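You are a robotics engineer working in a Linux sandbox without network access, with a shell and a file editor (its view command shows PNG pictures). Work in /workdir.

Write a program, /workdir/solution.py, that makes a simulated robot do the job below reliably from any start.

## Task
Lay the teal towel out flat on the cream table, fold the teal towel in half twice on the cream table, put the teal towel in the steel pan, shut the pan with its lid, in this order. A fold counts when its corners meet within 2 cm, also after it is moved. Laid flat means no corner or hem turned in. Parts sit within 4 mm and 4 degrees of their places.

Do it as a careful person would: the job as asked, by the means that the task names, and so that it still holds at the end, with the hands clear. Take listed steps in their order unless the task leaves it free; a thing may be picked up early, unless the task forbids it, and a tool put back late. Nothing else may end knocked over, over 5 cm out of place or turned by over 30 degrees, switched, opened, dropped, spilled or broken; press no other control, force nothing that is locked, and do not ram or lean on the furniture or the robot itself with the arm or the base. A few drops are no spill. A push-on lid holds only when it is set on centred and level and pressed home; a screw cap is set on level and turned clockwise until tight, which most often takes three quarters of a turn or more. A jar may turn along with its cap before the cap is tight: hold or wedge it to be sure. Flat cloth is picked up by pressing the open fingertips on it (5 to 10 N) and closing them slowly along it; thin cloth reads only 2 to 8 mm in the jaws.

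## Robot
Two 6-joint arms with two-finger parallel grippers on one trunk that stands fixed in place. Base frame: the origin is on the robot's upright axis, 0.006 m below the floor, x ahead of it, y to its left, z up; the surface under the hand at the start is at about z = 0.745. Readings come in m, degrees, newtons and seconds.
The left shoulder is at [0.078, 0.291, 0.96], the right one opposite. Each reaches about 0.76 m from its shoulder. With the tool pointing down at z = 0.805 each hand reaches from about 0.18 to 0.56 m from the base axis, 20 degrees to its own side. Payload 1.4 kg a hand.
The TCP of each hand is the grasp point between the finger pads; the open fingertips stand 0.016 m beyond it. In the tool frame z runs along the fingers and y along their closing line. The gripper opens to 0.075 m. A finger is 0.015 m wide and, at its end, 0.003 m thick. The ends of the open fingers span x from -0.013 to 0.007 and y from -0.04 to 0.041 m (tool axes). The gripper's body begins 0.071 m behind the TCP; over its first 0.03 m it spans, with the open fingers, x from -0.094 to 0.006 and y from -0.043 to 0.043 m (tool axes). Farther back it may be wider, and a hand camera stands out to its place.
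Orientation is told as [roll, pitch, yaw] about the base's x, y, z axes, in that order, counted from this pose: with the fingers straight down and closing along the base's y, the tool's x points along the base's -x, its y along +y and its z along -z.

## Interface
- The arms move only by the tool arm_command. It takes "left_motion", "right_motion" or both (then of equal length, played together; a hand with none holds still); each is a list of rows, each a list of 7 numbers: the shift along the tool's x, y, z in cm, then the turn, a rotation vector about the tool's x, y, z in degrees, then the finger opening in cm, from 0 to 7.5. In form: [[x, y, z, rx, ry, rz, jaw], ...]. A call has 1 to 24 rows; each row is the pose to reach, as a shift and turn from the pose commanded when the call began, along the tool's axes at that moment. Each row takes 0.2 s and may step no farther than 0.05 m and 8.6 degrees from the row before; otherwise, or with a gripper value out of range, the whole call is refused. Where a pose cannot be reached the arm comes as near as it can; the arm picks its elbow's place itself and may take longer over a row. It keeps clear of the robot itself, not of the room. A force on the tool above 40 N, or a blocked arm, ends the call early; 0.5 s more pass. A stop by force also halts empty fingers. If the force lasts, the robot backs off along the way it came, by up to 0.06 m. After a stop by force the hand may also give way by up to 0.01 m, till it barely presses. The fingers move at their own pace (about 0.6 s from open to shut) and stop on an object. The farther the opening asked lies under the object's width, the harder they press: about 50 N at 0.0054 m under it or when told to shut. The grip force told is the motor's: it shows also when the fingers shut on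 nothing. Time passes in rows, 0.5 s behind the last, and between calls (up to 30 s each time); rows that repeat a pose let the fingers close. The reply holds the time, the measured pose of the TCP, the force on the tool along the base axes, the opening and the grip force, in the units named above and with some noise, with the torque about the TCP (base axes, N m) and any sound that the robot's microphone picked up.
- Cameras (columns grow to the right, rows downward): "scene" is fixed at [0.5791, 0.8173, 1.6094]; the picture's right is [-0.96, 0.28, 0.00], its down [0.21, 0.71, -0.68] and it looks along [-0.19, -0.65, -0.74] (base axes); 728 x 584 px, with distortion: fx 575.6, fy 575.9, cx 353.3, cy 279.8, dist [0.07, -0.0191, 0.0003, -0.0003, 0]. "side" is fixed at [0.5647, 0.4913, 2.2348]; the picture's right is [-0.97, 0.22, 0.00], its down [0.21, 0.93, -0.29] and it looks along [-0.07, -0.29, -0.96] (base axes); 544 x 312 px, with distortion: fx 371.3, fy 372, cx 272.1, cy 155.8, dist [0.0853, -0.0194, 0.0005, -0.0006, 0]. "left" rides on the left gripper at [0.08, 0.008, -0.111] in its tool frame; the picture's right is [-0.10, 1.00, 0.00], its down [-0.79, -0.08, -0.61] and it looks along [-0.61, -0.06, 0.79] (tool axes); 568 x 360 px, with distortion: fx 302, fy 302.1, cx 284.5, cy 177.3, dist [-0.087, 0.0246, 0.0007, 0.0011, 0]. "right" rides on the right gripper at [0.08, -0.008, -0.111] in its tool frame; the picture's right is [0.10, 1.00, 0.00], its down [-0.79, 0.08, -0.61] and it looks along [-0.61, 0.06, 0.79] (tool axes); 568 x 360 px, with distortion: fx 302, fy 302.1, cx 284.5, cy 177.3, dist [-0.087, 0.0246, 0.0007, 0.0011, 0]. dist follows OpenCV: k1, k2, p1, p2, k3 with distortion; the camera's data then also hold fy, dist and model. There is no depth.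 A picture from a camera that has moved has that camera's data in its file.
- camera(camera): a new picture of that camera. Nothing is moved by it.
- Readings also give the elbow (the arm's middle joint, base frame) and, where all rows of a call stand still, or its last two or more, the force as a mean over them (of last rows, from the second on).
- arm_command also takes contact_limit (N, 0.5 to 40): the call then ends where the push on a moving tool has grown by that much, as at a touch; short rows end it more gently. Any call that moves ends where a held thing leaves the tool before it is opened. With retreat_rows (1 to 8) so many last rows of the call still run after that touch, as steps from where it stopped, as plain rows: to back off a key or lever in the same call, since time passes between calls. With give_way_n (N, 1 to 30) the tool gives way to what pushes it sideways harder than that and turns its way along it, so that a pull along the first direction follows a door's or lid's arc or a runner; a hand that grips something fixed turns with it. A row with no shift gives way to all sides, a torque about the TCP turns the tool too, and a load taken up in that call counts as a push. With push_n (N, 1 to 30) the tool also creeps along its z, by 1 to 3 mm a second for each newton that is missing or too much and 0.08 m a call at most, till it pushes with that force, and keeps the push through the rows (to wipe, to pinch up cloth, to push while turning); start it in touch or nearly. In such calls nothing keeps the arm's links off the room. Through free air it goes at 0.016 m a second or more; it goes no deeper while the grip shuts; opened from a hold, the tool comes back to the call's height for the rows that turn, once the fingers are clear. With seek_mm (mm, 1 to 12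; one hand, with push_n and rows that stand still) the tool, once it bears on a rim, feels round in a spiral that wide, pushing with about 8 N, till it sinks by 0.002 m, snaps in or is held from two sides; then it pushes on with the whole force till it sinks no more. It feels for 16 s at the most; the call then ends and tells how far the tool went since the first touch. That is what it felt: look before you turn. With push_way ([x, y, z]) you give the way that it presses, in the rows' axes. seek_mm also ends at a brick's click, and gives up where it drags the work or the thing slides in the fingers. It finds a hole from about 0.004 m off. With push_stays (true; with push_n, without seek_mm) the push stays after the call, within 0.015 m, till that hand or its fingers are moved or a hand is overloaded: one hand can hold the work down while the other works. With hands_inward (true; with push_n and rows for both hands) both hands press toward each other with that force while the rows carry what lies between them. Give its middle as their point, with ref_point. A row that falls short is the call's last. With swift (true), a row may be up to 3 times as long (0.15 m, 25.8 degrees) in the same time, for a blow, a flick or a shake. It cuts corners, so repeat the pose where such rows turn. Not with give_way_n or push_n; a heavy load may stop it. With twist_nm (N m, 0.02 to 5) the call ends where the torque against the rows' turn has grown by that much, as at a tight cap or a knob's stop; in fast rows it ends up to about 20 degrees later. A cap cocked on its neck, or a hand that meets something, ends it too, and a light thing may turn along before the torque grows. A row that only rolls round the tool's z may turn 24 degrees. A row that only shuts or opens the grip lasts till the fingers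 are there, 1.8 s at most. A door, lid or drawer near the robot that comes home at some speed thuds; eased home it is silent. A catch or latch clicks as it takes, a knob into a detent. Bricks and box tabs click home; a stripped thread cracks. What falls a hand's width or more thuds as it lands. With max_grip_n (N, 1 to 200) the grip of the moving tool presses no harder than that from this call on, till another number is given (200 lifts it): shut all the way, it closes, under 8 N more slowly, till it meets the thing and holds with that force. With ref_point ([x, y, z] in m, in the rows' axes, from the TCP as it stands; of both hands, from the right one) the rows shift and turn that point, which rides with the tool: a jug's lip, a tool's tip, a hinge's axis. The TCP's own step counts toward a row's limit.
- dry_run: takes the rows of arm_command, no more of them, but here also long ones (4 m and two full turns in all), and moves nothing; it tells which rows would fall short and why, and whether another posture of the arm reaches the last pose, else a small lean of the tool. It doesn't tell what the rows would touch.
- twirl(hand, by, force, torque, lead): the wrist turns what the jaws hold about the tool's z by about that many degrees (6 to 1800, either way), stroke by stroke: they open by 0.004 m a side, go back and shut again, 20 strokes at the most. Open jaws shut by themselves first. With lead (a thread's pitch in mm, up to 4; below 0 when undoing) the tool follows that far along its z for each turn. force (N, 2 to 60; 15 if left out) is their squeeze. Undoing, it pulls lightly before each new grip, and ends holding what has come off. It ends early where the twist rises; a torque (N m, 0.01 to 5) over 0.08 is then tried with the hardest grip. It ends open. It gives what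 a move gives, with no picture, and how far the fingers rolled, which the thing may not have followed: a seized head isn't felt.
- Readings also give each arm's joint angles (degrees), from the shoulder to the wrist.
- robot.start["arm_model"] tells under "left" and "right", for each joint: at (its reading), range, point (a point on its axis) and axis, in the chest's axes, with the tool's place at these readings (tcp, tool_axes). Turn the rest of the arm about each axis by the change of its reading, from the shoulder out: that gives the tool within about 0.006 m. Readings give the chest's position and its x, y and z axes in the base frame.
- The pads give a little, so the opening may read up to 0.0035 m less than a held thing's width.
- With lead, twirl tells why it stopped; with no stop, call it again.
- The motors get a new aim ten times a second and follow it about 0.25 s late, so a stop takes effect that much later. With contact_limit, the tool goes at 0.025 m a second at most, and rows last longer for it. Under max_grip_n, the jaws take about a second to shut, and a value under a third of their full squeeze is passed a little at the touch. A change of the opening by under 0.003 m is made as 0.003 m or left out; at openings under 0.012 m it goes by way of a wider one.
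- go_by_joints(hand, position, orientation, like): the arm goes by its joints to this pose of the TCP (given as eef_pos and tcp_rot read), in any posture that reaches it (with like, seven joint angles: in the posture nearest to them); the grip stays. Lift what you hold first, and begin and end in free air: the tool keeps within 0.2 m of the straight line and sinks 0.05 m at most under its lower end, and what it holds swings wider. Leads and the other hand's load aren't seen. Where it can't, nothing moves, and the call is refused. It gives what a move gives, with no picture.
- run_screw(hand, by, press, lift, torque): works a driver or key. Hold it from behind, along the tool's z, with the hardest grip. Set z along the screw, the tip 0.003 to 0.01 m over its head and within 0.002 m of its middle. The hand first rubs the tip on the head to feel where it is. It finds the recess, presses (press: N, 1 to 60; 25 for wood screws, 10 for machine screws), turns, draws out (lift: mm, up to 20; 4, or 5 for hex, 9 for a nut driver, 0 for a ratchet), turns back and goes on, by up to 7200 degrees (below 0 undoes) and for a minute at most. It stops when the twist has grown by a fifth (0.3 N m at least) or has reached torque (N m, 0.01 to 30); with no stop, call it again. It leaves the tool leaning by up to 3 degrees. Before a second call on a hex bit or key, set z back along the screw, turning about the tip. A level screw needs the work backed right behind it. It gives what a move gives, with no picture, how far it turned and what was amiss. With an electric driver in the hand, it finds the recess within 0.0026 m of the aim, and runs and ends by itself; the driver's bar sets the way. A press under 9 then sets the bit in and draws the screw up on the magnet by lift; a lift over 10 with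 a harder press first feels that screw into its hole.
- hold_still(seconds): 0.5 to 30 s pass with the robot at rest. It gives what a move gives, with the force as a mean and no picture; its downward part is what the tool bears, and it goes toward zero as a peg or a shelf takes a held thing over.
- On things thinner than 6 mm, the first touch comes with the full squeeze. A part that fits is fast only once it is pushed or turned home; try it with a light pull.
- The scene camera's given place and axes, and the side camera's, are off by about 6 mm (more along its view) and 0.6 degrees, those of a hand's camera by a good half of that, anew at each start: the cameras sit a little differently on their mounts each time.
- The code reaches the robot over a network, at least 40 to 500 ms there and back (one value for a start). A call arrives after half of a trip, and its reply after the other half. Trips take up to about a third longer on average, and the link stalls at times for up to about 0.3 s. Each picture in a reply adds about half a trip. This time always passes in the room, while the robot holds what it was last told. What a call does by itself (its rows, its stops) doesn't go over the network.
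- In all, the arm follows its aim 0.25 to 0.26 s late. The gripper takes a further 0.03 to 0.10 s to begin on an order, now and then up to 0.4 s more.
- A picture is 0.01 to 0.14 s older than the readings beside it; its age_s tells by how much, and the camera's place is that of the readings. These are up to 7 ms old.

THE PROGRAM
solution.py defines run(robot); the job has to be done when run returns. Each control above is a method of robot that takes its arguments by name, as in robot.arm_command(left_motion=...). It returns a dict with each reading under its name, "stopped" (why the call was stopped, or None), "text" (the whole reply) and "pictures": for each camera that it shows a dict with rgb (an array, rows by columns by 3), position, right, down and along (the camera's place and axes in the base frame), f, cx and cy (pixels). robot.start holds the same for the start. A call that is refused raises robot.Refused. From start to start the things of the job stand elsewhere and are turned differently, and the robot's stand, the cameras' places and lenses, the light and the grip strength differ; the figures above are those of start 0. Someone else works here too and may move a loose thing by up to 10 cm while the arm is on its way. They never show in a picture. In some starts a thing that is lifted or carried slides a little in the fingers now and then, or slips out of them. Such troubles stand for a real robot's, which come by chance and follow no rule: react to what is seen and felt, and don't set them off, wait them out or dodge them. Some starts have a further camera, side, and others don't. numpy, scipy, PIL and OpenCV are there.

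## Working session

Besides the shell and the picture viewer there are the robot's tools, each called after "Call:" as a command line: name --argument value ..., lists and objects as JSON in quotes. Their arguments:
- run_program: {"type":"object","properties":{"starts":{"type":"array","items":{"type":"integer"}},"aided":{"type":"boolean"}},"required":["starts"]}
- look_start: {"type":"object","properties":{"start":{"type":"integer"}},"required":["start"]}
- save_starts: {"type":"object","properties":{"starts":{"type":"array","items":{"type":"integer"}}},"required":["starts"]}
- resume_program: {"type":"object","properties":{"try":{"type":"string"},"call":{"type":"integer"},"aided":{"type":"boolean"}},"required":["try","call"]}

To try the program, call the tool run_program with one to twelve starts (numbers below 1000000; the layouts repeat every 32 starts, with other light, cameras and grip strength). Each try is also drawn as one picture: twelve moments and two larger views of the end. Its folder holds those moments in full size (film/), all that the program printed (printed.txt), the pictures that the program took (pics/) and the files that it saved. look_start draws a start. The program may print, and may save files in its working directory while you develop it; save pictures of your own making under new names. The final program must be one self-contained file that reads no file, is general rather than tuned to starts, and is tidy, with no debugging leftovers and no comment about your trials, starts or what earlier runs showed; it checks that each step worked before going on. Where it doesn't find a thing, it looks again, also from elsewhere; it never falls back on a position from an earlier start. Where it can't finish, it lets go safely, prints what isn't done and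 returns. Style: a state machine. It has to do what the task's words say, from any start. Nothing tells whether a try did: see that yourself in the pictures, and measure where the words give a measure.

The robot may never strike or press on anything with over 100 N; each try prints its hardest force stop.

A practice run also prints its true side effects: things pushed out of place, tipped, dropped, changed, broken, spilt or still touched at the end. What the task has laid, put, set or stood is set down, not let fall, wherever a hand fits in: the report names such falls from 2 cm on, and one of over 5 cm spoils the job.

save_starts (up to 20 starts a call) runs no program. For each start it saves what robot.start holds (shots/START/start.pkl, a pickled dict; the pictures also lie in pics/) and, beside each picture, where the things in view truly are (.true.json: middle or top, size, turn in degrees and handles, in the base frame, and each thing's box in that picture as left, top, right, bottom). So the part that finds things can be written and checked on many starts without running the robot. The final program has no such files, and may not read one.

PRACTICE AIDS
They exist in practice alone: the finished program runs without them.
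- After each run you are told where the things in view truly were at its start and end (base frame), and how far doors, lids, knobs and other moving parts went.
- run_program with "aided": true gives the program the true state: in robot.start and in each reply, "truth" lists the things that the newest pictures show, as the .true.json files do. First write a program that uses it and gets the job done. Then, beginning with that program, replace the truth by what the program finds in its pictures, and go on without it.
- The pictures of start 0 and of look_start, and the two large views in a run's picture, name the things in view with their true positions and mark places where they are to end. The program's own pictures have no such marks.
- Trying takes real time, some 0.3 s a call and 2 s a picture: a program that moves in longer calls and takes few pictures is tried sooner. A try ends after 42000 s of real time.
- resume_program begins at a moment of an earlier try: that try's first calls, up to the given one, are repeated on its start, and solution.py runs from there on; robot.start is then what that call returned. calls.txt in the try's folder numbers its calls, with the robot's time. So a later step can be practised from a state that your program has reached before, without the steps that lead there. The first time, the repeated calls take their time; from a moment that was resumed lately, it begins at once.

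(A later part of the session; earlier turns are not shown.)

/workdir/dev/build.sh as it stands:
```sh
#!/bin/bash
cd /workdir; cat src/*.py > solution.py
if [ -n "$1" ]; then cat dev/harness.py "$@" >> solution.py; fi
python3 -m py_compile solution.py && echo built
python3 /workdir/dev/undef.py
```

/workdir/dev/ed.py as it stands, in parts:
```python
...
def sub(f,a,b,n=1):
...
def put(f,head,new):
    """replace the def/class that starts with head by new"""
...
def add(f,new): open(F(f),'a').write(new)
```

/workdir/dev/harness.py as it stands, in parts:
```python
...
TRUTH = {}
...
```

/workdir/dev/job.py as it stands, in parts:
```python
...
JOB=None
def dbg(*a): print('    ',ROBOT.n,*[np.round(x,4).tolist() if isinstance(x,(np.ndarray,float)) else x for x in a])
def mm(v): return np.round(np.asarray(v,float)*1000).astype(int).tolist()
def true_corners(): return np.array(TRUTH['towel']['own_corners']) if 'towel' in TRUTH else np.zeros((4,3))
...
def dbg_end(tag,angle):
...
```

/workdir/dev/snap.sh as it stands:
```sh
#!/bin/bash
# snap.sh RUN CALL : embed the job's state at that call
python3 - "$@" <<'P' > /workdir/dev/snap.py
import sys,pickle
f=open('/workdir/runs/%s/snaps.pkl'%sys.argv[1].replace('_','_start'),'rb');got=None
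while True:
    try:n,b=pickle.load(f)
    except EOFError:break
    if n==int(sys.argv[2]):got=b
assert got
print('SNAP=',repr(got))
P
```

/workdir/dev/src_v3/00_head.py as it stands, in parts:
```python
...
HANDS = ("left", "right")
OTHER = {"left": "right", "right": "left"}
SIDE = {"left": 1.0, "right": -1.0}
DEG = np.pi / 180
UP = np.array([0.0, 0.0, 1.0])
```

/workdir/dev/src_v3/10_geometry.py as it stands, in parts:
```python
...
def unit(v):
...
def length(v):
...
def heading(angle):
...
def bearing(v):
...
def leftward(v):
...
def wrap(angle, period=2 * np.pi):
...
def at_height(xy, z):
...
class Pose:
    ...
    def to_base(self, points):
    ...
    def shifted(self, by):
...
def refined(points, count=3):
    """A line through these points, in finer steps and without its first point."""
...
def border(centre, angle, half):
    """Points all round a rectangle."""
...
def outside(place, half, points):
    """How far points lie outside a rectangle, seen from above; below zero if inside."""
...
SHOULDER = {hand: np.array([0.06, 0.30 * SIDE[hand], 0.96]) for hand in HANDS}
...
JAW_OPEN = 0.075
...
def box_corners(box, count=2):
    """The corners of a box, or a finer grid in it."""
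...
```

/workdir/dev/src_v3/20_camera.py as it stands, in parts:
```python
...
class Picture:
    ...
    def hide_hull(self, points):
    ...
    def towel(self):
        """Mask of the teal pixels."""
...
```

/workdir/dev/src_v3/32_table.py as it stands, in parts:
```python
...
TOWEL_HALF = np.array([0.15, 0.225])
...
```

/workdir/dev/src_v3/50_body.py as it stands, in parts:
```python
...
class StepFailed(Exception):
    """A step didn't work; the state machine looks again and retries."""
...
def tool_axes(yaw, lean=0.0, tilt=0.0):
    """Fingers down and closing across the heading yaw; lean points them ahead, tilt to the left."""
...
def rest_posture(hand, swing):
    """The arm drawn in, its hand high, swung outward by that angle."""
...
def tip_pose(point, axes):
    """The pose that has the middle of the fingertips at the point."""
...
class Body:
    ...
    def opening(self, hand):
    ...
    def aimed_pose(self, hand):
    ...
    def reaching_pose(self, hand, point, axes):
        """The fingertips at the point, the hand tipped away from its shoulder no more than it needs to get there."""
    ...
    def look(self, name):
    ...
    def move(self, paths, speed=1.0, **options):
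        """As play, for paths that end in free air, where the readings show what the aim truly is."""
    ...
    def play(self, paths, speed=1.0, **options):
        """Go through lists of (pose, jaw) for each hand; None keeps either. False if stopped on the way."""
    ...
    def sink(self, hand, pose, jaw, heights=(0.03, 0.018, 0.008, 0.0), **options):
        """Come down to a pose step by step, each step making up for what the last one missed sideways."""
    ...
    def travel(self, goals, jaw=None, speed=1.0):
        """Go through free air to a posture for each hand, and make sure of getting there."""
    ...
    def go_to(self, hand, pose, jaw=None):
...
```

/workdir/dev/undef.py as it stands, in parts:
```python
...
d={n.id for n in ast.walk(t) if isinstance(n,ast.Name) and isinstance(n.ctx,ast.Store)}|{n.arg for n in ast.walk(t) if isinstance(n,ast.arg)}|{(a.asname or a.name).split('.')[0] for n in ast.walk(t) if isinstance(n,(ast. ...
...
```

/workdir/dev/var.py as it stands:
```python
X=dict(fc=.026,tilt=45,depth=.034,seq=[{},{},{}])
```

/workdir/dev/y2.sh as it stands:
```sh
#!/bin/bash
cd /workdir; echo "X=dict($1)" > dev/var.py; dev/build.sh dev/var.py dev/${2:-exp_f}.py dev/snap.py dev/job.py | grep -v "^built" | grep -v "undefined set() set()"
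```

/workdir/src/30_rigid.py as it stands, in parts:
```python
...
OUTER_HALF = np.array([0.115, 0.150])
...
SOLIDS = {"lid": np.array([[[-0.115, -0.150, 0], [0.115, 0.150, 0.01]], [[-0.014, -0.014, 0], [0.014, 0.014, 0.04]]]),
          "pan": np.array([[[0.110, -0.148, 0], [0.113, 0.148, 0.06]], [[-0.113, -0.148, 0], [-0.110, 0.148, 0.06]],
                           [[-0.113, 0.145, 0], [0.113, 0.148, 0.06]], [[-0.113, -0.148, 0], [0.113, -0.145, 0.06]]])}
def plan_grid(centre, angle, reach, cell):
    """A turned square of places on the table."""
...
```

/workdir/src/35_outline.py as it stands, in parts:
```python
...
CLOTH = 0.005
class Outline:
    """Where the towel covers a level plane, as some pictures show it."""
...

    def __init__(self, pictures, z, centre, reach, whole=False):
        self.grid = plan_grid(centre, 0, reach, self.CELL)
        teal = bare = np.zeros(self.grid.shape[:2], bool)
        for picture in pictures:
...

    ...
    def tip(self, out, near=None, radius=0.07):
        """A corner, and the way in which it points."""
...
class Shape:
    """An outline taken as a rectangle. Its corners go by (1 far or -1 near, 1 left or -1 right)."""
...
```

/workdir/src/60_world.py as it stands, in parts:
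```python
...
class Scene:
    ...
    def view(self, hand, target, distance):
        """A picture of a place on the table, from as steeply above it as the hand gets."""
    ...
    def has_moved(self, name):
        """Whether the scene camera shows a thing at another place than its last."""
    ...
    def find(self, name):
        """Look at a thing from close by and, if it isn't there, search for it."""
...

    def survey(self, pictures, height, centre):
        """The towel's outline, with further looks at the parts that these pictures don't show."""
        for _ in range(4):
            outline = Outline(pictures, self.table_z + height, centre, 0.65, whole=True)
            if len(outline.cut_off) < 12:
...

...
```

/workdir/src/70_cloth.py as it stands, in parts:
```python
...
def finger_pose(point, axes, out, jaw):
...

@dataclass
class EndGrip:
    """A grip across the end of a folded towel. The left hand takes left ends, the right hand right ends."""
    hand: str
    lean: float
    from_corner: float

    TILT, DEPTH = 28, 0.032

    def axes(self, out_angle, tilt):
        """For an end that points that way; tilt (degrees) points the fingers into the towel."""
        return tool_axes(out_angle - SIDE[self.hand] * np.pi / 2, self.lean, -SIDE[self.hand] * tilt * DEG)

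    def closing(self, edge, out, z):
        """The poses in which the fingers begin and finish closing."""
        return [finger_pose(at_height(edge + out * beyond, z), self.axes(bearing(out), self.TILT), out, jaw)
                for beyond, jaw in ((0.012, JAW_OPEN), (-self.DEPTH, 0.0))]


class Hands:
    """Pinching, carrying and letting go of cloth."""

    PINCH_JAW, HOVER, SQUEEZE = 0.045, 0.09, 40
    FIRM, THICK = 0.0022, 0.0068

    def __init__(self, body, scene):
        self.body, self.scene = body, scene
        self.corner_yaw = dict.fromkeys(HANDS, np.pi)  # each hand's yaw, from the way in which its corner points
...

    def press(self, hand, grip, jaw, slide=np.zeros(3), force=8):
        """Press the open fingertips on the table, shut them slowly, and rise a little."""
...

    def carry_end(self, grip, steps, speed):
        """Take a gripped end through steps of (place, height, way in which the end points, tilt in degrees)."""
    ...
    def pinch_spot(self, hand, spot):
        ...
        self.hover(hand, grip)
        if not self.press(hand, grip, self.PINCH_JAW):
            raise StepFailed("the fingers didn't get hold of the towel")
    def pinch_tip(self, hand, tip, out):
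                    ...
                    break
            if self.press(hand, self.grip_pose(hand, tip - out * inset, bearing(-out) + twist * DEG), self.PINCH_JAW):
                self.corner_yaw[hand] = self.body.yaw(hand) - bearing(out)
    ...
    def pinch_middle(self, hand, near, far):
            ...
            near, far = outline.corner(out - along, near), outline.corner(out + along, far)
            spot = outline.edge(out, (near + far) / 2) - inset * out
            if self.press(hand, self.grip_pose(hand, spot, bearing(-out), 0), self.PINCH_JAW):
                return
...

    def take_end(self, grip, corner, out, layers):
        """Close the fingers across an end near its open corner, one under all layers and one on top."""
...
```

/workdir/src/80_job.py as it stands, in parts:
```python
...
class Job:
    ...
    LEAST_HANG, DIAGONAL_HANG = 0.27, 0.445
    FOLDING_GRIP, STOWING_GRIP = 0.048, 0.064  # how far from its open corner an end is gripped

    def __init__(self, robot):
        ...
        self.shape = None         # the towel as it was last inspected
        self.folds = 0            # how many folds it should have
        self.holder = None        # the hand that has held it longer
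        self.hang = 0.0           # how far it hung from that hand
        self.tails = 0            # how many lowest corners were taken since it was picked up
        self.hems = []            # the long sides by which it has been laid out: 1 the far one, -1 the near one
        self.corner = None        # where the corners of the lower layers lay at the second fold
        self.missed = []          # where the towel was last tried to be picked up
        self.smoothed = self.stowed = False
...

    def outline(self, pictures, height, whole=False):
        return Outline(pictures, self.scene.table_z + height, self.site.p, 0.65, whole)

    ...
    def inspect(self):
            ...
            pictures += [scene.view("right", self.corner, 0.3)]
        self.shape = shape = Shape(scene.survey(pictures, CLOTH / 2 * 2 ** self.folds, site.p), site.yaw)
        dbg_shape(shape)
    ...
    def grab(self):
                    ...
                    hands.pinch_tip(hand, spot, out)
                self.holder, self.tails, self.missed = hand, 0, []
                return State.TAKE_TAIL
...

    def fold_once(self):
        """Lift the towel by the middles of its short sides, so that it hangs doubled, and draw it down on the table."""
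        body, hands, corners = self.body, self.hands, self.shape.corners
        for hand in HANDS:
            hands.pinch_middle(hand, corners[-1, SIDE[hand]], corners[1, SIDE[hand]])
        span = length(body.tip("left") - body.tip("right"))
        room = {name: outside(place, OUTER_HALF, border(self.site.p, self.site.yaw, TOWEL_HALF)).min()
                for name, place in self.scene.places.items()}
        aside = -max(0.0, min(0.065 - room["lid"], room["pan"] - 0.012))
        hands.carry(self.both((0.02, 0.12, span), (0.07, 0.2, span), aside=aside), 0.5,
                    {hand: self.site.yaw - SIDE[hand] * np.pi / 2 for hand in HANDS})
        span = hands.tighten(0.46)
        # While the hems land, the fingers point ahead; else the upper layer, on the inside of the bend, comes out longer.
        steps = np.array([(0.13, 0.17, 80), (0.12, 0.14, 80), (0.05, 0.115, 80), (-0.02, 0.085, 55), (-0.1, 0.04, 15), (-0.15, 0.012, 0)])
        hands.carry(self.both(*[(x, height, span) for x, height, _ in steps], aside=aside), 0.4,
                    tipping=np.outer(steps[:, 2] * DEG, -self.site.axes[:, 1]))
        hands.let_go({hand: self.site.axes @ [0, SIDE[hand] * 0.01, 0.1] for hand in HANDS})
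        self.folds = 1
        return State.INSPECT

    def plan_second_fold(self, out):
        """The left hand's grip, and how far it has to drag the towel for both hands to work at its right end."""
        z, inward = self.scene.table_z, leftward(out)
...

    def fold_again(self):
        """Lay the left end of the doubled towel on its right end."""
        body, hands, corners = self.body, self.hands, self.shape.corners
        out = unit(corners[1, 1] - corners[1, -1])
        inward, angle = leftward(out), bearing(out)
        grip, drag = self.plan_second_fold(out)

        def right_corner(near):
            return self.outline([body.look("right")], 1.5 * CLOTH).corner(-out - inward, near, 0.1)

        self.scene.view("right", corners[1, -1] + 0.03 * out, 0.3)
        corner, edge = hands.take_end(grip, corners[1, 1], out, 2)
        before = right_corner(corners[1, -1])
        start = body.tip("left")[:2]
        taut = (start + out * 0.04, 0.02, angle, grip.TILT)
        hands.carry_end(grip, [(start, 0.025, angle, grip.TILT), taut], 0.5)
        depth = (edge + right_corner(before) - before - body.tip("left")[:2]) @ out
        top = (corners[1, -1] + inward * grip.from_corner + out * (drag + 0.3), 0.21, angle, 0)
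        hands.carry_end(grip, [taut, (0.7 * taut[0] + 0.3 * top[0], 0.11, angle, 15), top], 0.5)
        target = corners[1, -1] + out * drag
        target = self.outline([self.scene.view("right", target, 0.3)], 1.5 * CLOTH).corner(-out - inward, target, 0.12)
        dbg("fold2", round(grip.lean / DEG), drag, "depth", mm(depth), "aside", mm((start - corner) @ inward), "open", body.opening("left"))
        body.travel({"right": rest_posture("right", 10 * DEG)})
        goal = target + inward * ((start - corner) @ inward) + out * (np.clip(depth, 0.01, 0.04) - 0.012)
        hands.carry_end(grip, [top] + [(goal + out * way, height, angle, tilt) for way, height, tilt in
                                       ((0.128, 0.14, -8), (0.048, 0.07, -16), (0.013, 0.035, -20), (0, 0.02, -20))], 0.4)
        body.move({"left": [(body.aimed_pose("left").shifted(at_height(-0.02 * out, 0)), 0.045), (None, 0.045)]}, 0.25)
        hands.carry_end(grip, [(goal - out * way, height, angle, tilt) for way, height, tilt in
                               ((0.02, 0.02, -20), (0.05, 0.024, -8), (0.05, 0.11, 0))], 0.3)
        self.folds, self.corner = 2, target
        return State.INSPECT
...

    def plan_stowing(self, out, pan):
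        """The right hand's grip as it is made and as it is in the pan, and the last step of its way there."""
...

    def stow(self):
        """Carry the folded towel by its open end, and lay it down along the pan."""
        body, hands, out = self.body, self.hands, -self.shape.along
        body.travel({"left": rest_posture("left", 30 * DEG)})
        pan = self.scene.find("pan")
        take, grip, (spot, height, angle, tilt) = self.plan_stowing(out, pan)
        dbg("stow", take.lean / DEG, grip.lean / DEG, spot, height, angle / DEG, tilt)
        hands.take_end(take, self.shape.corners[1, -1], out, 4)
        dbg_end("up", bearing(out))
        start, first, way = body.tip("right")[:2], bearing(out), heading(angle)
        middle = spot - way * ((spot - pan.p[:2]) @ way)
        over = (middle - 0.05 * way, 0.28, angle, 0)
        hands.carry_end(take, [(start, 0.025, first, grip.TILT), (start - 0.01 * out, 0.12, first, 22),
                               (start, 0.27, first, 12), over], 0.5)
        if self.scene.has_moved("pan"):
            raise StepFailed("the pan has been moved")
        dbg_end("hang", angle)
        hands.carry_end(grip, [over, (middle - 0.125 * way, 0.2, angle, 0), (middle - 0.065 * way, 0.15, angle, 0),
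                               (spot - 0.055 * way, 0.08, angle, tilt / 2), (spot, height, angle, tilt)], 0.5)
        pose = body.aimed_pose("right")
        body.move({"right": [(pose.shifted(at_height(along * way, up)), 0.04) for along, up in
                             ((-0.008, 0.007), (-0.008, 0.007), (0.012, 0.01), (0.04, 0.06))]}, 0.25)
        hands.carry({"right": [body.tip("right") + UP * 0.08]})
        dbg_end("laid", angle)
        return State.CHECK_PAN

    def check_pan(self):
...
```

```bash
cd /workdir; cp -r src dev/src_072; cat > /tmp/e.py <<'E'
exec(open('/workdir/dev/ed.py').read())
put(70,'class EndGrip','''
class EndGrip:
    """A grip across an end (1 the left one, -1 the right one) of a folded towel, near its open corner."""
    hand: str
    end: int
    layers: int
    lean: float

    @property
    def from_corner(self):
        return GRIPS[self.layers]["fc"]

    @property
    def tilt(self):
        return GRIPS[self.layers]["t1"]

    def axes(self, out_angle, tilt):
        """For an end that points that way; tilt (degrees) points the fingers into the towel."""
        return tool_axes(out_angle - self.end * np.pi / 2, self.lean, -self.end * tilt * DEG)

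    def closing(self, edge, out, z):
        """The poses through which the outer finger sweeps the table while the fingers close."""
        G = GRIPS[self.layers]
        return [finger_pose(at_height(edge + out * beyond, z), self.axes(bearing(out), tilt), out, jaw)
                for beyond, tilt, jaw in np.linspace((0.012, G["t0"], JAW_OPEN), (-G["depth"], self.tilt, 0.0), 9)]
''')
sub(70,'@dataclass\nclass EndGrip','GRIPS = {2: dict(fc=0.048, t0=28, t1=42, depth=0.032), 4: dict(fc=0.026, t0=14, t1=28, depth=0.034, psi=17, hang=0, E=20, h=0.03)}\n\n\n@dataclass\nclass EndGrip')
put(70,'def press','''
    def press(self, hand, poses, jaw, force=8):
        """Press the open fingertips on the table, shut them slowly while going through the poses, and rise a little."""
        body, grip = self.body, poses[0]
        push = {"push_way": (-grip.axes[2]).tolist(), "max_grip_n": self.SQUEEZE}
        body.go_to(hand, grip.shifted(UP * 0.04), jaw)
        body.sink(hand, grip, jaw, (0.025, 0.016, 0.008, 0.0))
        body.play({hand: [(None, jaw)] * 4}, push_n=force, **push)
        offset = body.aimed_pose(hand).p - grip.p
        rows = [(pose.shifted(offset), opening) for pose, opening in zip(poses, np.linspace(jaw, 0, len(poses)))][1:]
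        for _ in range(3):
            if body.play({hand: rows}, push_n=force + 6, **push):  # more, so that they don't ride up
                break
            rows = [(None, body.opening(hand) / 2), (None, 0.0), (None, 0.0)]
        self.ease_off(hand, poses[-1].p[2] + 0.025)

    def pinch(self, hand, grip):
        self.press(hand, [grip] * 9, self.PINCH_JAW)
        return self.body.opening(hand) > self.FIRM
''')
sub(70,'self.press(hand, grip, self.PINCH_JAW)','self.pinch(hand, grip)')
sub(70,'self.press(hand, self.grip_pose(hand, tip - out * inset, bearing(-out) + twist * DEG), self.PINCH_JAW)','self.pinch(hand, self.grip_pose(hand, tip - out * inset, bearing(-out) + twist * DEG))')
sub(70,'self.press(hand, self.grip_pose(hand, spot, bearing(-out), 0), self.PINCH_JAW)','self.pinch(hand, self.grip_pose(hand, spot, bearing(-out), 0))')
sub(70,'outline.edge(out, (near + far) / 2) - inset * out','outline.edge(out, (near + far) / 2 + 0.0025 * along) - inset * out')
put(70,'def take_end','''
    def can_take(self, grip, edge, out):
        return all(self.fits(grip.hand, pose, JAW_OPEN) for pose in grip.closing(edge, out, self.scene.table_z)[::8])

    def can_lay(self, grip, place, height, angle, tilt):
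        return self.fits(grip.hand, tip_pose(at_height(place, self.scene.table_z + height), grip.axes(angle, tilt)), 0.04)

    def take_end(self, grip, corner, out):
        """Close the fingers across an end, one under all layers and one on top; gives the corner and the edge as seen."""
        body, hand, inward = self.body, grip.hand, grip.end * leftward(out)
        spot = at_height(corner + inward * grip.from_corner, self.scene.table_z)
        outline = self.hover(hand, tip_pose(spot, grip.axes(bearing(out), 0)), grip.layers * CLOTH * 0.7)
        corner = outline.corner(out - inward, corner)
        edge = outline.edge(out, corner + inward * grip.from_corner)
        self.press(hand, grip.closing(edge, out, spot[2]), JAW_OPEN, 6)
        if not self.holds_all(grip):
            self.let_go({hand: at_height(0.045 * out, 0.06)})
            raise StepFailed("the fingers didn't get hold of all layers")
        return corner, edge

    def holds_all(self, grip):
        return -0.0008 < self.body.opening(grip.hand) - self.SQUEEZED * grip.layers < 0.005

    def release(self, hand, way, steps, jaw):
        """Open the fingers, and take them through steps of (distance that way, rise)."""
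        pose = self.body.aimed_pose(hand)
        self.body.move({hand: [(pose.shifted(at_height(ahead * way, rise)), jaw) for ahead, rise in steps]}, 0.25)
        self.carry({hand: [self.body.tip(hand) + UP * 0.05]})
''')
sub(70,'    FIRM, THICK = 0.0022, 0.0068','    SQUEEZED, FIRM, THICK = 0.002, 0.0022, 0.0068  # openings: for each layer, of a sure pinch, of a wad')
sub(35,'whole=False):\n        self.grid = plan_grid(centre, 0, reach, self.CELL)\n        teal = bare = np.zeros(self.grid.shape[:2], bool)',
 'whole=False, beside=None):\n        """With whole, only the largest patch counts. With beside, the pan\'s place, what its walls mirror is left out."""\n        self.grid = plan_grid(centre, 0, reach, self.CELL)\n        teal = np.zeros(self.grid.shape[:2], bool)\n        bare = teal if beside is None else outside(beside, OUTER_HALF, self.grid) < 0')
sub(60,'def survey(self, pictures, height, centre):','def survey(self, pictures, height, centre, beside):')
sub(60,'centre, 0.65, whole=True)','centre, 0.65, True, beside)')
sub(80,'    FOLDING_GRIP, STOWING_GRIP = 0.048, 0.064  # how far from its open corner an end is gripped\n','')
sub(80,"        self.corner = None        # where the corners of the lower layers lay at the second fold\n","        self.corner = None        # where the four corners were brought together\n        self.end = -1             # at which end that is: 1 the left one, -1 the right one\n")
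sub(80,'self.shape = shape = Shape(scene.survey(pictures, CLOTH / 2 * 2 ** self.folds, site.p), site.yaw)','beside = scene.places["pan"] if self.folds or self.hems else None\n        self.shape = shape = Shape(scene.survey(pictures, CLOTH / 2 * 2 ** self.folds, site.p, beside), site.yaw)')
sub(80,'self.holder, self.tails, self.missed = hand, 0, []','self.holder, self.tails, self.missed, self.hems = hand, 0, [], []')
put(80,'def fold_once','''
    def fold_once(self):
        """Lift the towel by the middles of its short sides, so that it hangs doubled, and draw it down on the table."""
        body, hands, site, corners = self.body, self.hands, self.site, self.shape.corners
        for hand in HANDS:
            hands.pinch_middle(hand, corners[-1, SIDE[hand]], corners[1, SIDE[hand]])
        span = length(body.tip("left") - body.tip("right"))
        room = {name: outside(place, OUTER_HALF, border(site.p, site.yaw, TOWEL_HALF)).min()
                for name, place in self.scene.places.items()}
        aside = -max(0.0, min(0.065 - room["lid"], room["pan"] - 0.012)) if site.p[1] > -0.05 else max(0.0, room["lid"] - 0.01)
        hands.carry(self.both((0.02, 0.12, span), (0.07, 0.2, span), aside=aside), 0.5,
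                    {hand: site.yaw - SIDE[hand] * np.pi / 2 for hand in HANDS})
        span = hands.tighten(0.46)
        # While the hems land, the fingers point ahead; else the upper layer, on the inside of the bend, comes out longer.
        steps = np.array([(0.14, 0.17, 80), (0.13, 0.14, 80), (0.06, 0.112, 80), (0.01, 0.075, 65), (-0.04, 0.035, 45), (-0.09, 0.02, 28)])
        hands.carry(self.both(*[(x, height, span) for x, height, _ in steps], aside=aside), 0.4,
                    tipping=np.outer(steps[:, 2] * DEG, -site.axes[:, 1]))
        body.move({hand: [(None, 0.025), (None, 0.04)] + [(body.aimed_pose(hand).shifted(site.axes @ [x, SIDE[hand] * 0.005, z]), 0.04)
                                                          for x, z in ((-0.008, 0.02), (-0.008, 0.05), (0.02, 0.12))] for hand in HANDS}, 0.4)
        self.folds = 1
        return State.INSPECT
''')
put(80,'def plan_second_fold','''
    def plan_second_fold(self):
        """The grip, how far it drags the towel so that the hands can work at the other end, and its tilt there."""
        hands, corners, options = self.hands, self.shape.corners, []
        for hand, lean in itertools.product(HANDS, (0, 6, -6, 12, 20)):
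            grip = EndGrip(hand, int(SIDE[hand]), 2, lean * DEG)
            out = unit(corners[1, grip.end] - corners[1, -grip.end])
            inward = grip.end * leftward(out)
            if hands.can_take(grip, corners[1, grip.end] + inward * grip.from_corner, out):
                for drag in np.arange(0.03, 0.36, 0.01):
                    corner = corners[1, -grip.end] + out * drag
                    crease = corner + out * TOWEL_HALF[1] + np.outer(np.linspace(0, TOWEL_HALF[0], 8), inward)
                    room = min(outside(place, OUTER_HALF, crease).min() for place in self.scene.places.values())
                    options += [(tilt + 0.8 * abs(lean) + 600 * max(0.0, 0.012 - room) + 10 * drag, grip, out, inward, corner, tilt)
                                for tilt in range(-40, -9, 5)]
        for _, grip, out, inward, corner, tilt in sorted(options, key=lambda option: option[0]):
            if hands.can_lay(grip, corner + inward * grip.from_corner - 0.005 * out, 0.024, bearing(out), tilt) and any(
                    hands.can_take(stowing, corner + inward * stowing.from_corner + 0.01 * out, -out)
                    for stowing in self.stowing_grips(-grip.end)):
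                return grip, out, corner, tilt
        raise StepFailed("the towel lies out of reach for the second fold")
''')
put(80,'def fold_again','''
    def fold_again(self):
        """Lay one end of the doubled towel on the other, which the free hand watches."""
        body, hands, corners = self.body, self.hands, self.shape.corners
        grip, out, target, tilt = self.plan_second_fold()
        hand, other, inward, angle = grip.hand, OTHER[grip.hand], grip.end * leftward(out), bearing(out)

        def lower_corner(picture, near):
            return self.outline([picture], 1.5 * CLOTH, beside=self.scene.places["pan"]).corner(-out - inward, near, 0.11)

        self.scene.view(other, corners[1, -grip.end] + 0.03 * out, 0.3)
        corner, edge = hands.take_end(grip, corners[1, grip.end], out)
        dbg_held(hand, out)
        before, start = lower_corner(body.look(other), corners[1, -grip.end]), body.tip(hand)[:2]
        taut = (start + out * 0.04, 0.02, angle, grip.tilt)
        hands.carry_end(grip, [(start, 0.025, angle, grip.tilt), taut], 0.5)
        depth = (edge + lower_corner(body.look(other), before) - before - body.tip(hand)[:2]) @ out
        top = (target + inward * grip.from_corner + out * 0.3, 0.21, angle, 0)
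        hands.carry_end(grip, [taut, (0.7 * taut[0] + 0.3 * top[0], 0.11, angle, 20), top], 0.5)
        dbg("fold2", hand, round(grip.lean / DEG), tilt, mm(target), "depth", mm(depth), "aside", mm((start - corner) @ inward), "open", body.opening(hand))
        target = lower_corner(self.scene.view(other, target, 0.3), target)
        body.travel({other: rest_posture(other, 10 * DEG)})
        goal = target + inward * ((start - corner) @ inward) + out * (np.clip(depth, 0.01, 0.04) - 0.008)
        hands.carry_end(grip, [top] + [(goal + out * way, height, angle, share * tilt) for way, height, share in
                                       ((0.128, 0.14, 0.6), (0.048, 0.07, 1), (0.013, 0.04, 1), (0, 0.024, 1))], 0.4)
        dbg_held(hand, out)
        hands.release(hand, -out, ((0, 0.01), (0, 0.01), (0.02, 0.014), (0.025, 0.08)), 0.03)
        self.folds, self.corner, self.end = 2, target, -grip.end
        return State.INSPECT
''')
sub(80,'def outline(self, pictures, height, whole=False):\n        return Outline(pictures, self.scene.table_z + height, self.site.p, 0.65, whole)',
 'def outline(self, pictures, height, whole=False, beside=None):\n        return Outline(pictures, self.scene.table_z + height, self.site.p, 0.65, whole, beside)\n\n    @staticmethod\n    def stowing_grips(end):\n        return [EndGrip("right", end, 4, lean * DEG) for lean in (0, 6, -6, 12, -12, 20)]')
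put(80,'def plan_stowing','''
    def plan_stowing(self, pan):
        """The grip as it is over the pan, the way in which the towel's open end is to point, and the steps that lay it down.

        The towel hangs from near its corner, so it is drawn down along its diagonal.
        """
        G = GRIPS[4]
        square = bearing(pan.p - SHOULDER["right"]) + self.end * (90 + G["psi"]) * DEG
        options = itertools.product(range(-20, 41, 5), range(0, 41, 10), square + wrap(pan.yaw + np.array([-90, 90]) * DEG - square))
        for lean, tilt, angle in sorted(options, key=lambda o: abs(o[0]) + 0.7 * abs(o[1] - G["E"]) + abs(o[2] - square)):
            grip, diagonal = EndGrip("right", self.end, 4, lean * DEG), heading(angle - self.end * 20 * DEG)
            steps = [(pan.p[:2] + way * diagonal, height, angle - self.end * G["psi"] * DEG, slope) for way, height, slope in
                     ((-0.05, 0.32, 0), (-0.135, 0.235, G["hang"]), (-0.08, 0.175, G["hang"]), (0.025, 0.09, tilt / 2), (0.085, G["h"], tilt))]
            if self.hands.can_lay(grip, *steps[-1]):
                with suppress(StepFailed):
                    self.hands.end_poses(grip, steps)
                    return grip, angle, steps
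        raise StepFailed("the hand finds no way into the pan")
''')
put(70,'def carry_end','''
    def end_poses(self, grip, steps):
        """The poses for steps of (place, height, way in which the gripped end points, tilt in degrees)."""
        rows = refined(np.array([np.r_[xy, self.scene.table_z + height, angle, tilt] for xy, height, angle, tilt in steps]))
        return [self.body.reaching_pose(grip.hand, row[:3], grip.axes(*row[3:])) for row in rows]

    def carry_end(self, grip, steps, speed):
        self.guide({grip.hand: self.end_poses(grip, steps)}, speed)
''')
put(80,'def stow(','''
    def stow(self):
        """Carry the folded towel by its open end, and lay it down along the pan."""
        body, hands, corner, out = self.body, self.hands, self.shape.corners[1, self.end], self.end * self.shape.along
        body.travel({"left": rest_posture("left", 30 * DEG)})
        pan = self.scene.find("pan")
        grip, angle, steps = self.plan_stowing(pan)
        takes = [take for take in self.stowing_grips(self.end) if hands.can_take(take, corner - self.shape.across * take.from_corner, out)]
        if not takes:
            raise StepFailed("the folded towel lies out of reach")
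        dbg("stow", takes[0].lean / DEG, grip.lean / DEG, steps[-1][3], round(angle / DEG))
        hands.take_end(takes[0], corner, out)
        dbg_end("up", bearing(out))
        start, first = body.tip("right")[:2], bearing(out)
        hands.carry_end(takes[0], [(start, 0.025, first, grip.tilt), (start - 0.02 * out, 0.12, first, 22),
                                   (start - 0.02 * out, 0.3, first, 12), steps[0]], 0.5)
        if self.scene.has_moved("pan"):
            raise StepFailed("the pan has been moved")
        dbg_end("hang", angle)
        hands.carry_end(grip, steps, 0.5)
        dbg_end("down", angle)
        hands.release("right", heading(steps[-1][2]), ((0, 0), (0.012, 0), (0.024, 0.012), (0.03, 0.06)), 0.04)
        dbg_end("laid", angle)
        self.corner = pan.p[:2] + 0.133 * heading(angle - self.end * 34 * DEG)
        return State.CHECK_PAN
''')
sub(80,'        self.folds = 0\n        return State.INSPECT\n\n    def fetch_lid','        self.folds, self.hems = 0, []\n        return State.INSPECT\n\n    def fetch_lid')
add('dev/job.py','''
def dbg_held(hand,out):
    if 'towel' not in TRUTH: return dbg('held2',JOB.body.opening(hand))
    c=true_corners()-JOB.body.tip(hand);ax=JOB.body.pose(hand).axes;k=np.argsort(length(c))
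    if length(c[k[2]])>.1: k=k[:2];JOB.pair=k[np.argsort(-c[k]@ax[:,2])]
    dbg('held2',f"o{JOB.body.opening(hand)*1000:.1f}",mm(-c[JOB.pair]@ax))
''')
E
python3 /tmp/e.py; dev/build.sh; cat dev/harness.py; cat dev/brief.py; cat dev/t42.py
```

```text
built
undefined {'true_corners', 'dbg', 'dbg_final', 'dbg_shape', 'dbg_end', 'mm', 'dbg_held', 'dbg_lid', 'dbg_rel'} set() unused set()


# ======== development harness (not part of the final program)
import pickle as _pk, sys as _sys, time as _time, traceback as _tb
np.set_printoptions(precision=3, suppress=True, linewidth=220)
TRUTH = {}
class Logged:
    def __init__(s, robot):
        s.r = robot; s.start = robot.start; s.Refused = robot.Refused; s.n = 0; s.t = 0
        s.f = open('calls.pkl', 'wb'); s.keep('start', {}, robot.start)
    def keep(s, name, kw, r):
        for x in r.get('truth') or []: TRUTH[x['name'].split()[-1]] = x
        s.t = r.get('t', s.t)
        c = dict(r); c['pictures'] = {k: dict(v, rgb=cv2.imencode('.png', v['rgb'])[1]) for k, v in r.get('pictures', {}).items()}
        _pk.dump((name, kw, c), s.f); s.f.flush()
        if r.get('stopped') and 'as was asked' not in r['stopped'] and not ('push_n' in kw and 'left the tool' in r['stopped']): print('   STOP', s.n, r['stopped'].split(';')[0][11:100])
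        for k in r:
            if any(w in k for w in ('sound', 'short', 'heard', 'note')): print('   NOTE', s.n, k, r[k])
    def __getattr__(s, name):
        def call(**kw):
            s.n += 1; r = getattr(s.r, name)(**kw); s.keep(name, kw, r); return r
        return call
def logged(fn):
    def go(robot):
        global ROBOT
        out = _sys.stdout; _sys.stdout = open('log.txt', 'w', buffering=1); t0 = _time.time()
        try:
            ROBOT = Logged(robot); fn(ROBOT)
        except Exception:
            _tb.print_exc(file=_sys.stdout); out.write(_tb.format_exc()[-300:])
        finally:
            print('real', round(_time.time() - t0), 'cpu', round(_time.process_time())); _sys.stdout = out
    return go
import sys,glob,re
AB=dict(CALIBRATE='cal',CLEAR_SITE='cs',INSPECT='I',GRAB='G',TAKE_TAIL='t',HAND_OVER='h',STRETCH='S',TAKE_FLAP='flap',TAKE_HEM='hem',LAY_OUT='L',SMOOTH='sm',FOLD_ONCE='F1',FOLD_AGAIN='F2',RECOVER='')
for f in sorted(glob.glob(f'/workdir/runs/{sys.argv[1]}_*/log.txt'),key=lambda f:int(f.split('start')[1].split('/')[0])):
    o=[]
    for l in open(f):
        m=re.match(r'(\d+) t(\d+) ([A-Z_]+)',l)
        if m:o.append(AB.get(m[3],m[3].lower())+('@'+m[1] if m[3] in('FOLD_ONCE','FOLD_AGAIN','STOW','SHUT_PAN','LAY_OUT') else ''))
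        elif ' shape ' in l:
            t=l.split('| ')[1].strip();o[-1]+='('+(t.split()[1] if t.startswith(('open','GAP')) else t.split(' at')[0][5:].replace(' ','') if t else l.split('area ')[1].split()[0])+')'
        elif ' span ' in l:o[-1]+=l.split()[-1][1:4]
        elif 'FAILED' in l:o.append('!'+l.split()[2]+':'+l.split()[3].split(':')[0])
        elif ' laid ' in l and 'GAP' in l:o[-1]+='('+l.split()[4]+')'
        elif ' LID ' in l:o.append(re.sub(r' \[\[.*','',l.split('LID')[1].strip()))
        elif 'Error' in l:o.append(l.strip())
    print(f.split('start')[1].split('/')[0]+':',*[x for x in o if x])
import sys
__name__='x';exec(open('/workdir/dev/t40.py').read())
def line(d): return f"{d['s']:>2} {d['n']:3d} {d['k']}{'R' if d['real'] else ' '} f{d['fc']*1000:.0f} t{d['tilt']} d{d['depth']*1000:.0f} p{d['psi']:3d} r{d['pre']*100:.0f} h{d['h']*1000:.0f} {d['take']}/{d['put']:2d} o{d['ops'][1]:4.1f},{d['ops'][3]:4.1f} G{d['before'][1]:2d}|{fmt(d['after'])}| w{min(d['w'])} l{min(d['l'])} a{d['area']*1000:.0f} y{d['dyaw']}"
if 't42' in sys.argv[0]:
  for d in rows: print(line(d))
```

```bash
cd /workdir; cat > dev/exp_b4.py <<'E'
Job.MOST_VISITS=100
import json as _json
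_rng=np.random.default_rng()
pick=lambda *v:v[_rng.integers(len(v))]
def _rel(w):
    c=true_corners()-UP*JOB.scene.table_z;c=c[JOB.order];d=c[:,:2]-c[1:3,:2].mean(0)
    return [mm(np.c_[-JOB.end*d@leftward(w),-d@w,c[:,2]]),mm(length(d[:,None]-d).max())]
_ha=Hands.holds_all
Hands.holds_all=lambda s,g:_ha(s,g) or g.layers==4 and s.body.opening(g.hand)>.003
def cycle(self,X,real):
    b,H,z=self.body,self.hands,self.scene.table_z;S=self.shape;e=self.end;u=e*S.along;corner=S.corners[1,e];R=dict(X,real=real,n0=ROBOT.n,before=_rel(u),e=e);GRIPS[4].update(X)
    g=next((t for t in self.stowing_grips(e) if H.can_take(t,corner-S.across*t.from_corner,u)),None)
    if g is None: raise StepFailed('no grip')
    if real: pan=self.scene.find('pan');g2,a,steps=self.plan_stowing(pan);centre=pan.p[:2]
    else:
        centre=self.site.p[:2]+[-.045,-.08 if e>0 else 0];a=self.site.yaw+e*np.pi/2;g2=g;d=heading(a-e*20*DEG)
        steps=[(centre+s*d,h,a-e*X['psi']*DEG,t) for s,h,t in ((-0.05,0.32,0),(-0.135,0.235,X['hang']),(-0.08,0.175,X['hang']),(0.025,0.09,X['E']/2),(0.085,X['h'],X['E']))]
    H.take_end(g,corner,u);ops=[b.opening('right')]
    R['grip']=mm(-(true_corners()[self.order]-b.tip('right'))@b.pose('right').axes)
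    s=b.tip('right')[:2];ang=steps[0][2]+wrap(bearing(u)-steps[0][2])
    H.carry_end(g,[(s,.025,ang,g.tilt),(s-.02*u,.12,ang,22),(s-.02*u,.3,ang,12),steps[0]],.5);b.look('right');w=heading(a);R['hang_']=_rel(w);ops+=[b.opening('right')]
    R['held']=mm(-(true_corners()[self.order]-b.tip('right'))@b.pose('right').axes)
    H.carry_end(g2,steps,.5);R['down']=_rel(w);ops+=[b.opening('right')]
    H.release('right',heading(steps[-1][2]),((0,0),(.012,0),(.024,.012),(.03,.06)),.04)
    if real:
        picture=self.scene.view('right',pan.p,.4)
        for wall in SOLIDS['pan']: picture.hide_hull(pan.to_base(box_corners(wall+[[-.003],[.003]])))
        picture.towel&=~picture.hidden
    else: picture=self.scene.view('right',centre,.36)
    self.shape=S=Shape(self.outline([picture],2*CLOTH,True),a-e*np.pi/2)
    if _rel(w)[1]<50: self.scene.view('right',S.corners[1,e],.28)
    print('CYCLE',_json.dumps(dict(R,n=ROBOT.n,after=_rel(e*S.along),ops=np.round(np.array(ops)*1000,1).tolist(),take=round(g.lean/DEG),put=round(g2.lean/DEG),end=steps[-1][3],size=mm(S.size),w=mm(S.widths),l=mm(S.lengths),rag=mm(S.raggedness),area=S.outline.area,dyaw=round(wrap(S.yaw-a+e*np.pi/2)/DEG),off=mm([-e*(S.centre-centre)@leftward(w),(S.centre-centre)@w]),corner=S.corners[1,e].tolist(),yaw=S.yaw)))
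    return _rel(w)[1]
def _stow(self):
    self.order=np.argsort(self.z4)
    self.body.travel({'left':rest_posture('left',30*DEG)})
    N=pick(3,4,6)
    for k in range(N):
        X=dict(fc=pick(.018,.026),t0=pick(0,14),t1=pick(28,40),depth=pick(.028,.038),psi=17,hang=pick(0,-25),E=pick(15,30),h=.03)
        gap=cycle(self,X,k==N-1)
        if gap>32 or min(self.shape.widths)<.1: break
    self.stowed=False;self.folds=0;self.hems=[]
    return State.INSPECT
Job.stow=_stow
_fa=Job.fold_again
def _fa2(self):
    t=pick((14,42),(28,42),(14,28));GRIPS[2].update(t0=t[0],t1=t[1]);dbg('tilts',t);return _fa(self)
Job.fold_again=_fa2
E
echo "MAX_T=520;STOP_AT=('grab',)" > dev/var.py; echo "MAX_T=2000;STOP_AT=('grab',)" > dev/var.py; grep -n "FOLD_ONCE" runs/066_start18/log.txt | head -2; dev/snap.sh 066_18 $(grep -m1 FOLD_ONCE runs/066_start18/log.txt | cut -d' ' -f1); dev/build.sh dev/var.py dev/exp_b4.py dev/snap.py dev/job.py
```

```text
27:168 t316 FOLD_ONCE 
54:349 t664 FOLD_ONCE 
built
undefined set() set() unused set()
```

Call:
resume_program --try "066_start18" --call 168 --aided true

```text
start 18: the program ran to its end; ended at 495 s after 89 calls; force stops 0; side effects: none; picture: runs/073_start18/film.png
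truly, at the start (base frame, m): teal towel middle [0.374, -0.101, 0.769], its own corners [[0.48, -0.064, 0.753], [0.379, -0.18, 0.759], [0.397, -0.125, 0.807], [0.293, 0.019, 0.75]], 27% lying open; cream table top [0.498, -0.192, 0.747], turned -102.0 degrees; steel pan top [0.407, -0.546, 0.751], turned -73.0 degrees; steel pan middle [0.407, -0.546, 0.777], turned -73.0 degrees; clear pan lid middle [0.463, 0.158, 0.767], turned 169.0 degrees
truly, at the end (base frame, m): teal towel middle [0.353, -0.166, 0.766], its own corners [[0.417, -0.042, 0.75], [0.421, -0.032, 0.752], [0.422, -0.05, 0.764], [0.295, -0.173, 0.749]], 23% lying open; cream table top [0.498, -0.192, 0.747], turned -102.0 degrees; steel pan top [0.407, -0.546, 0.751], turned -73.0 degrees; steel pan middle [0.407, -0.546, 0.777], turned -73.0 degrees; clear pan lid middle [0.43, 0.316, 0.767], turned -95.0 degrees
```

```bash
cd /workdir; r=$(ls runs | tail -1); grep -v "^real" runs/$r/log.txt | cut -c1-260
```

```text
1 t318 FOLD_ONCE 
31 t376 INSPECT 
     37 shape [393, -46] yaw -0 area 0.065 size [155, 445] w [141, 143] l [435, 439] ang [101, 107, 100, 100] rag 11 | gaps [5, 1, 6] [-7, 1, 11] at [[462, -270, 8], [454, 176, 14]]
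37 t391 FOLD_AGAIN 
     37 tilts (28, 42)
     49 held2 o4.6 [[38, 18, 7], [46, 9, 13]]
     53 fold2 right 0 -40 [458, -155] depth 12 aside 46 open 0.0043
     58 held2 o4.3 [[41, 4, 0], [48, -4, 5]]
60 t437 INSPECT 
     64 shape [394, -240] yaw 3 area 0.032 size [147, 235] w [143, 134] l [205, 230] ang [94, 116, 116, 111] rag 8 | GAP 13 [[1, 3, 3], [-4, 2, 10], [4, 4, 17], [-2, -8, 21]] at [462, -128]
64 t443 STOW 
CYCLE {"fc": 0.018, "t0": 0, "t1": 28, "depth": 0.038, "psi": 17, "hang": 0, "E": 15, "h": 0.03, "real": false, "n0": 65, "before": [[[1, 0, 3], [-4, 1, 10], [4, -1, 17], [-3, 11, 21]], 13], "e": 1, "grip": [[15, -51, 9], [4, -3, -3], [15, -4, 7], [9, -1, 38]]
83 t480 INSPECT 
     89 shape [360, -157] yaw -17 area 0.028 size [140, 270] w [63, 133] l [234, 250] ang [95, 157, 114, 107] rag 14 | open 0.23 [[417, -42, 2], [421, -32, 4], [422, -50, 16], [295, -173, 1]]
89 stop at grab
```

```bash
cd /workdir; sed -i 's/t0=pick(0,14)/t0=pick(12,18)/' dev/exp_b4.py; echo "MAX_T=1600" > dev/var.py; dev/build.sh dev/var.py dev/exp_b4.py dev/job.py
```

```text
built
undefined set() set() unused set()
```

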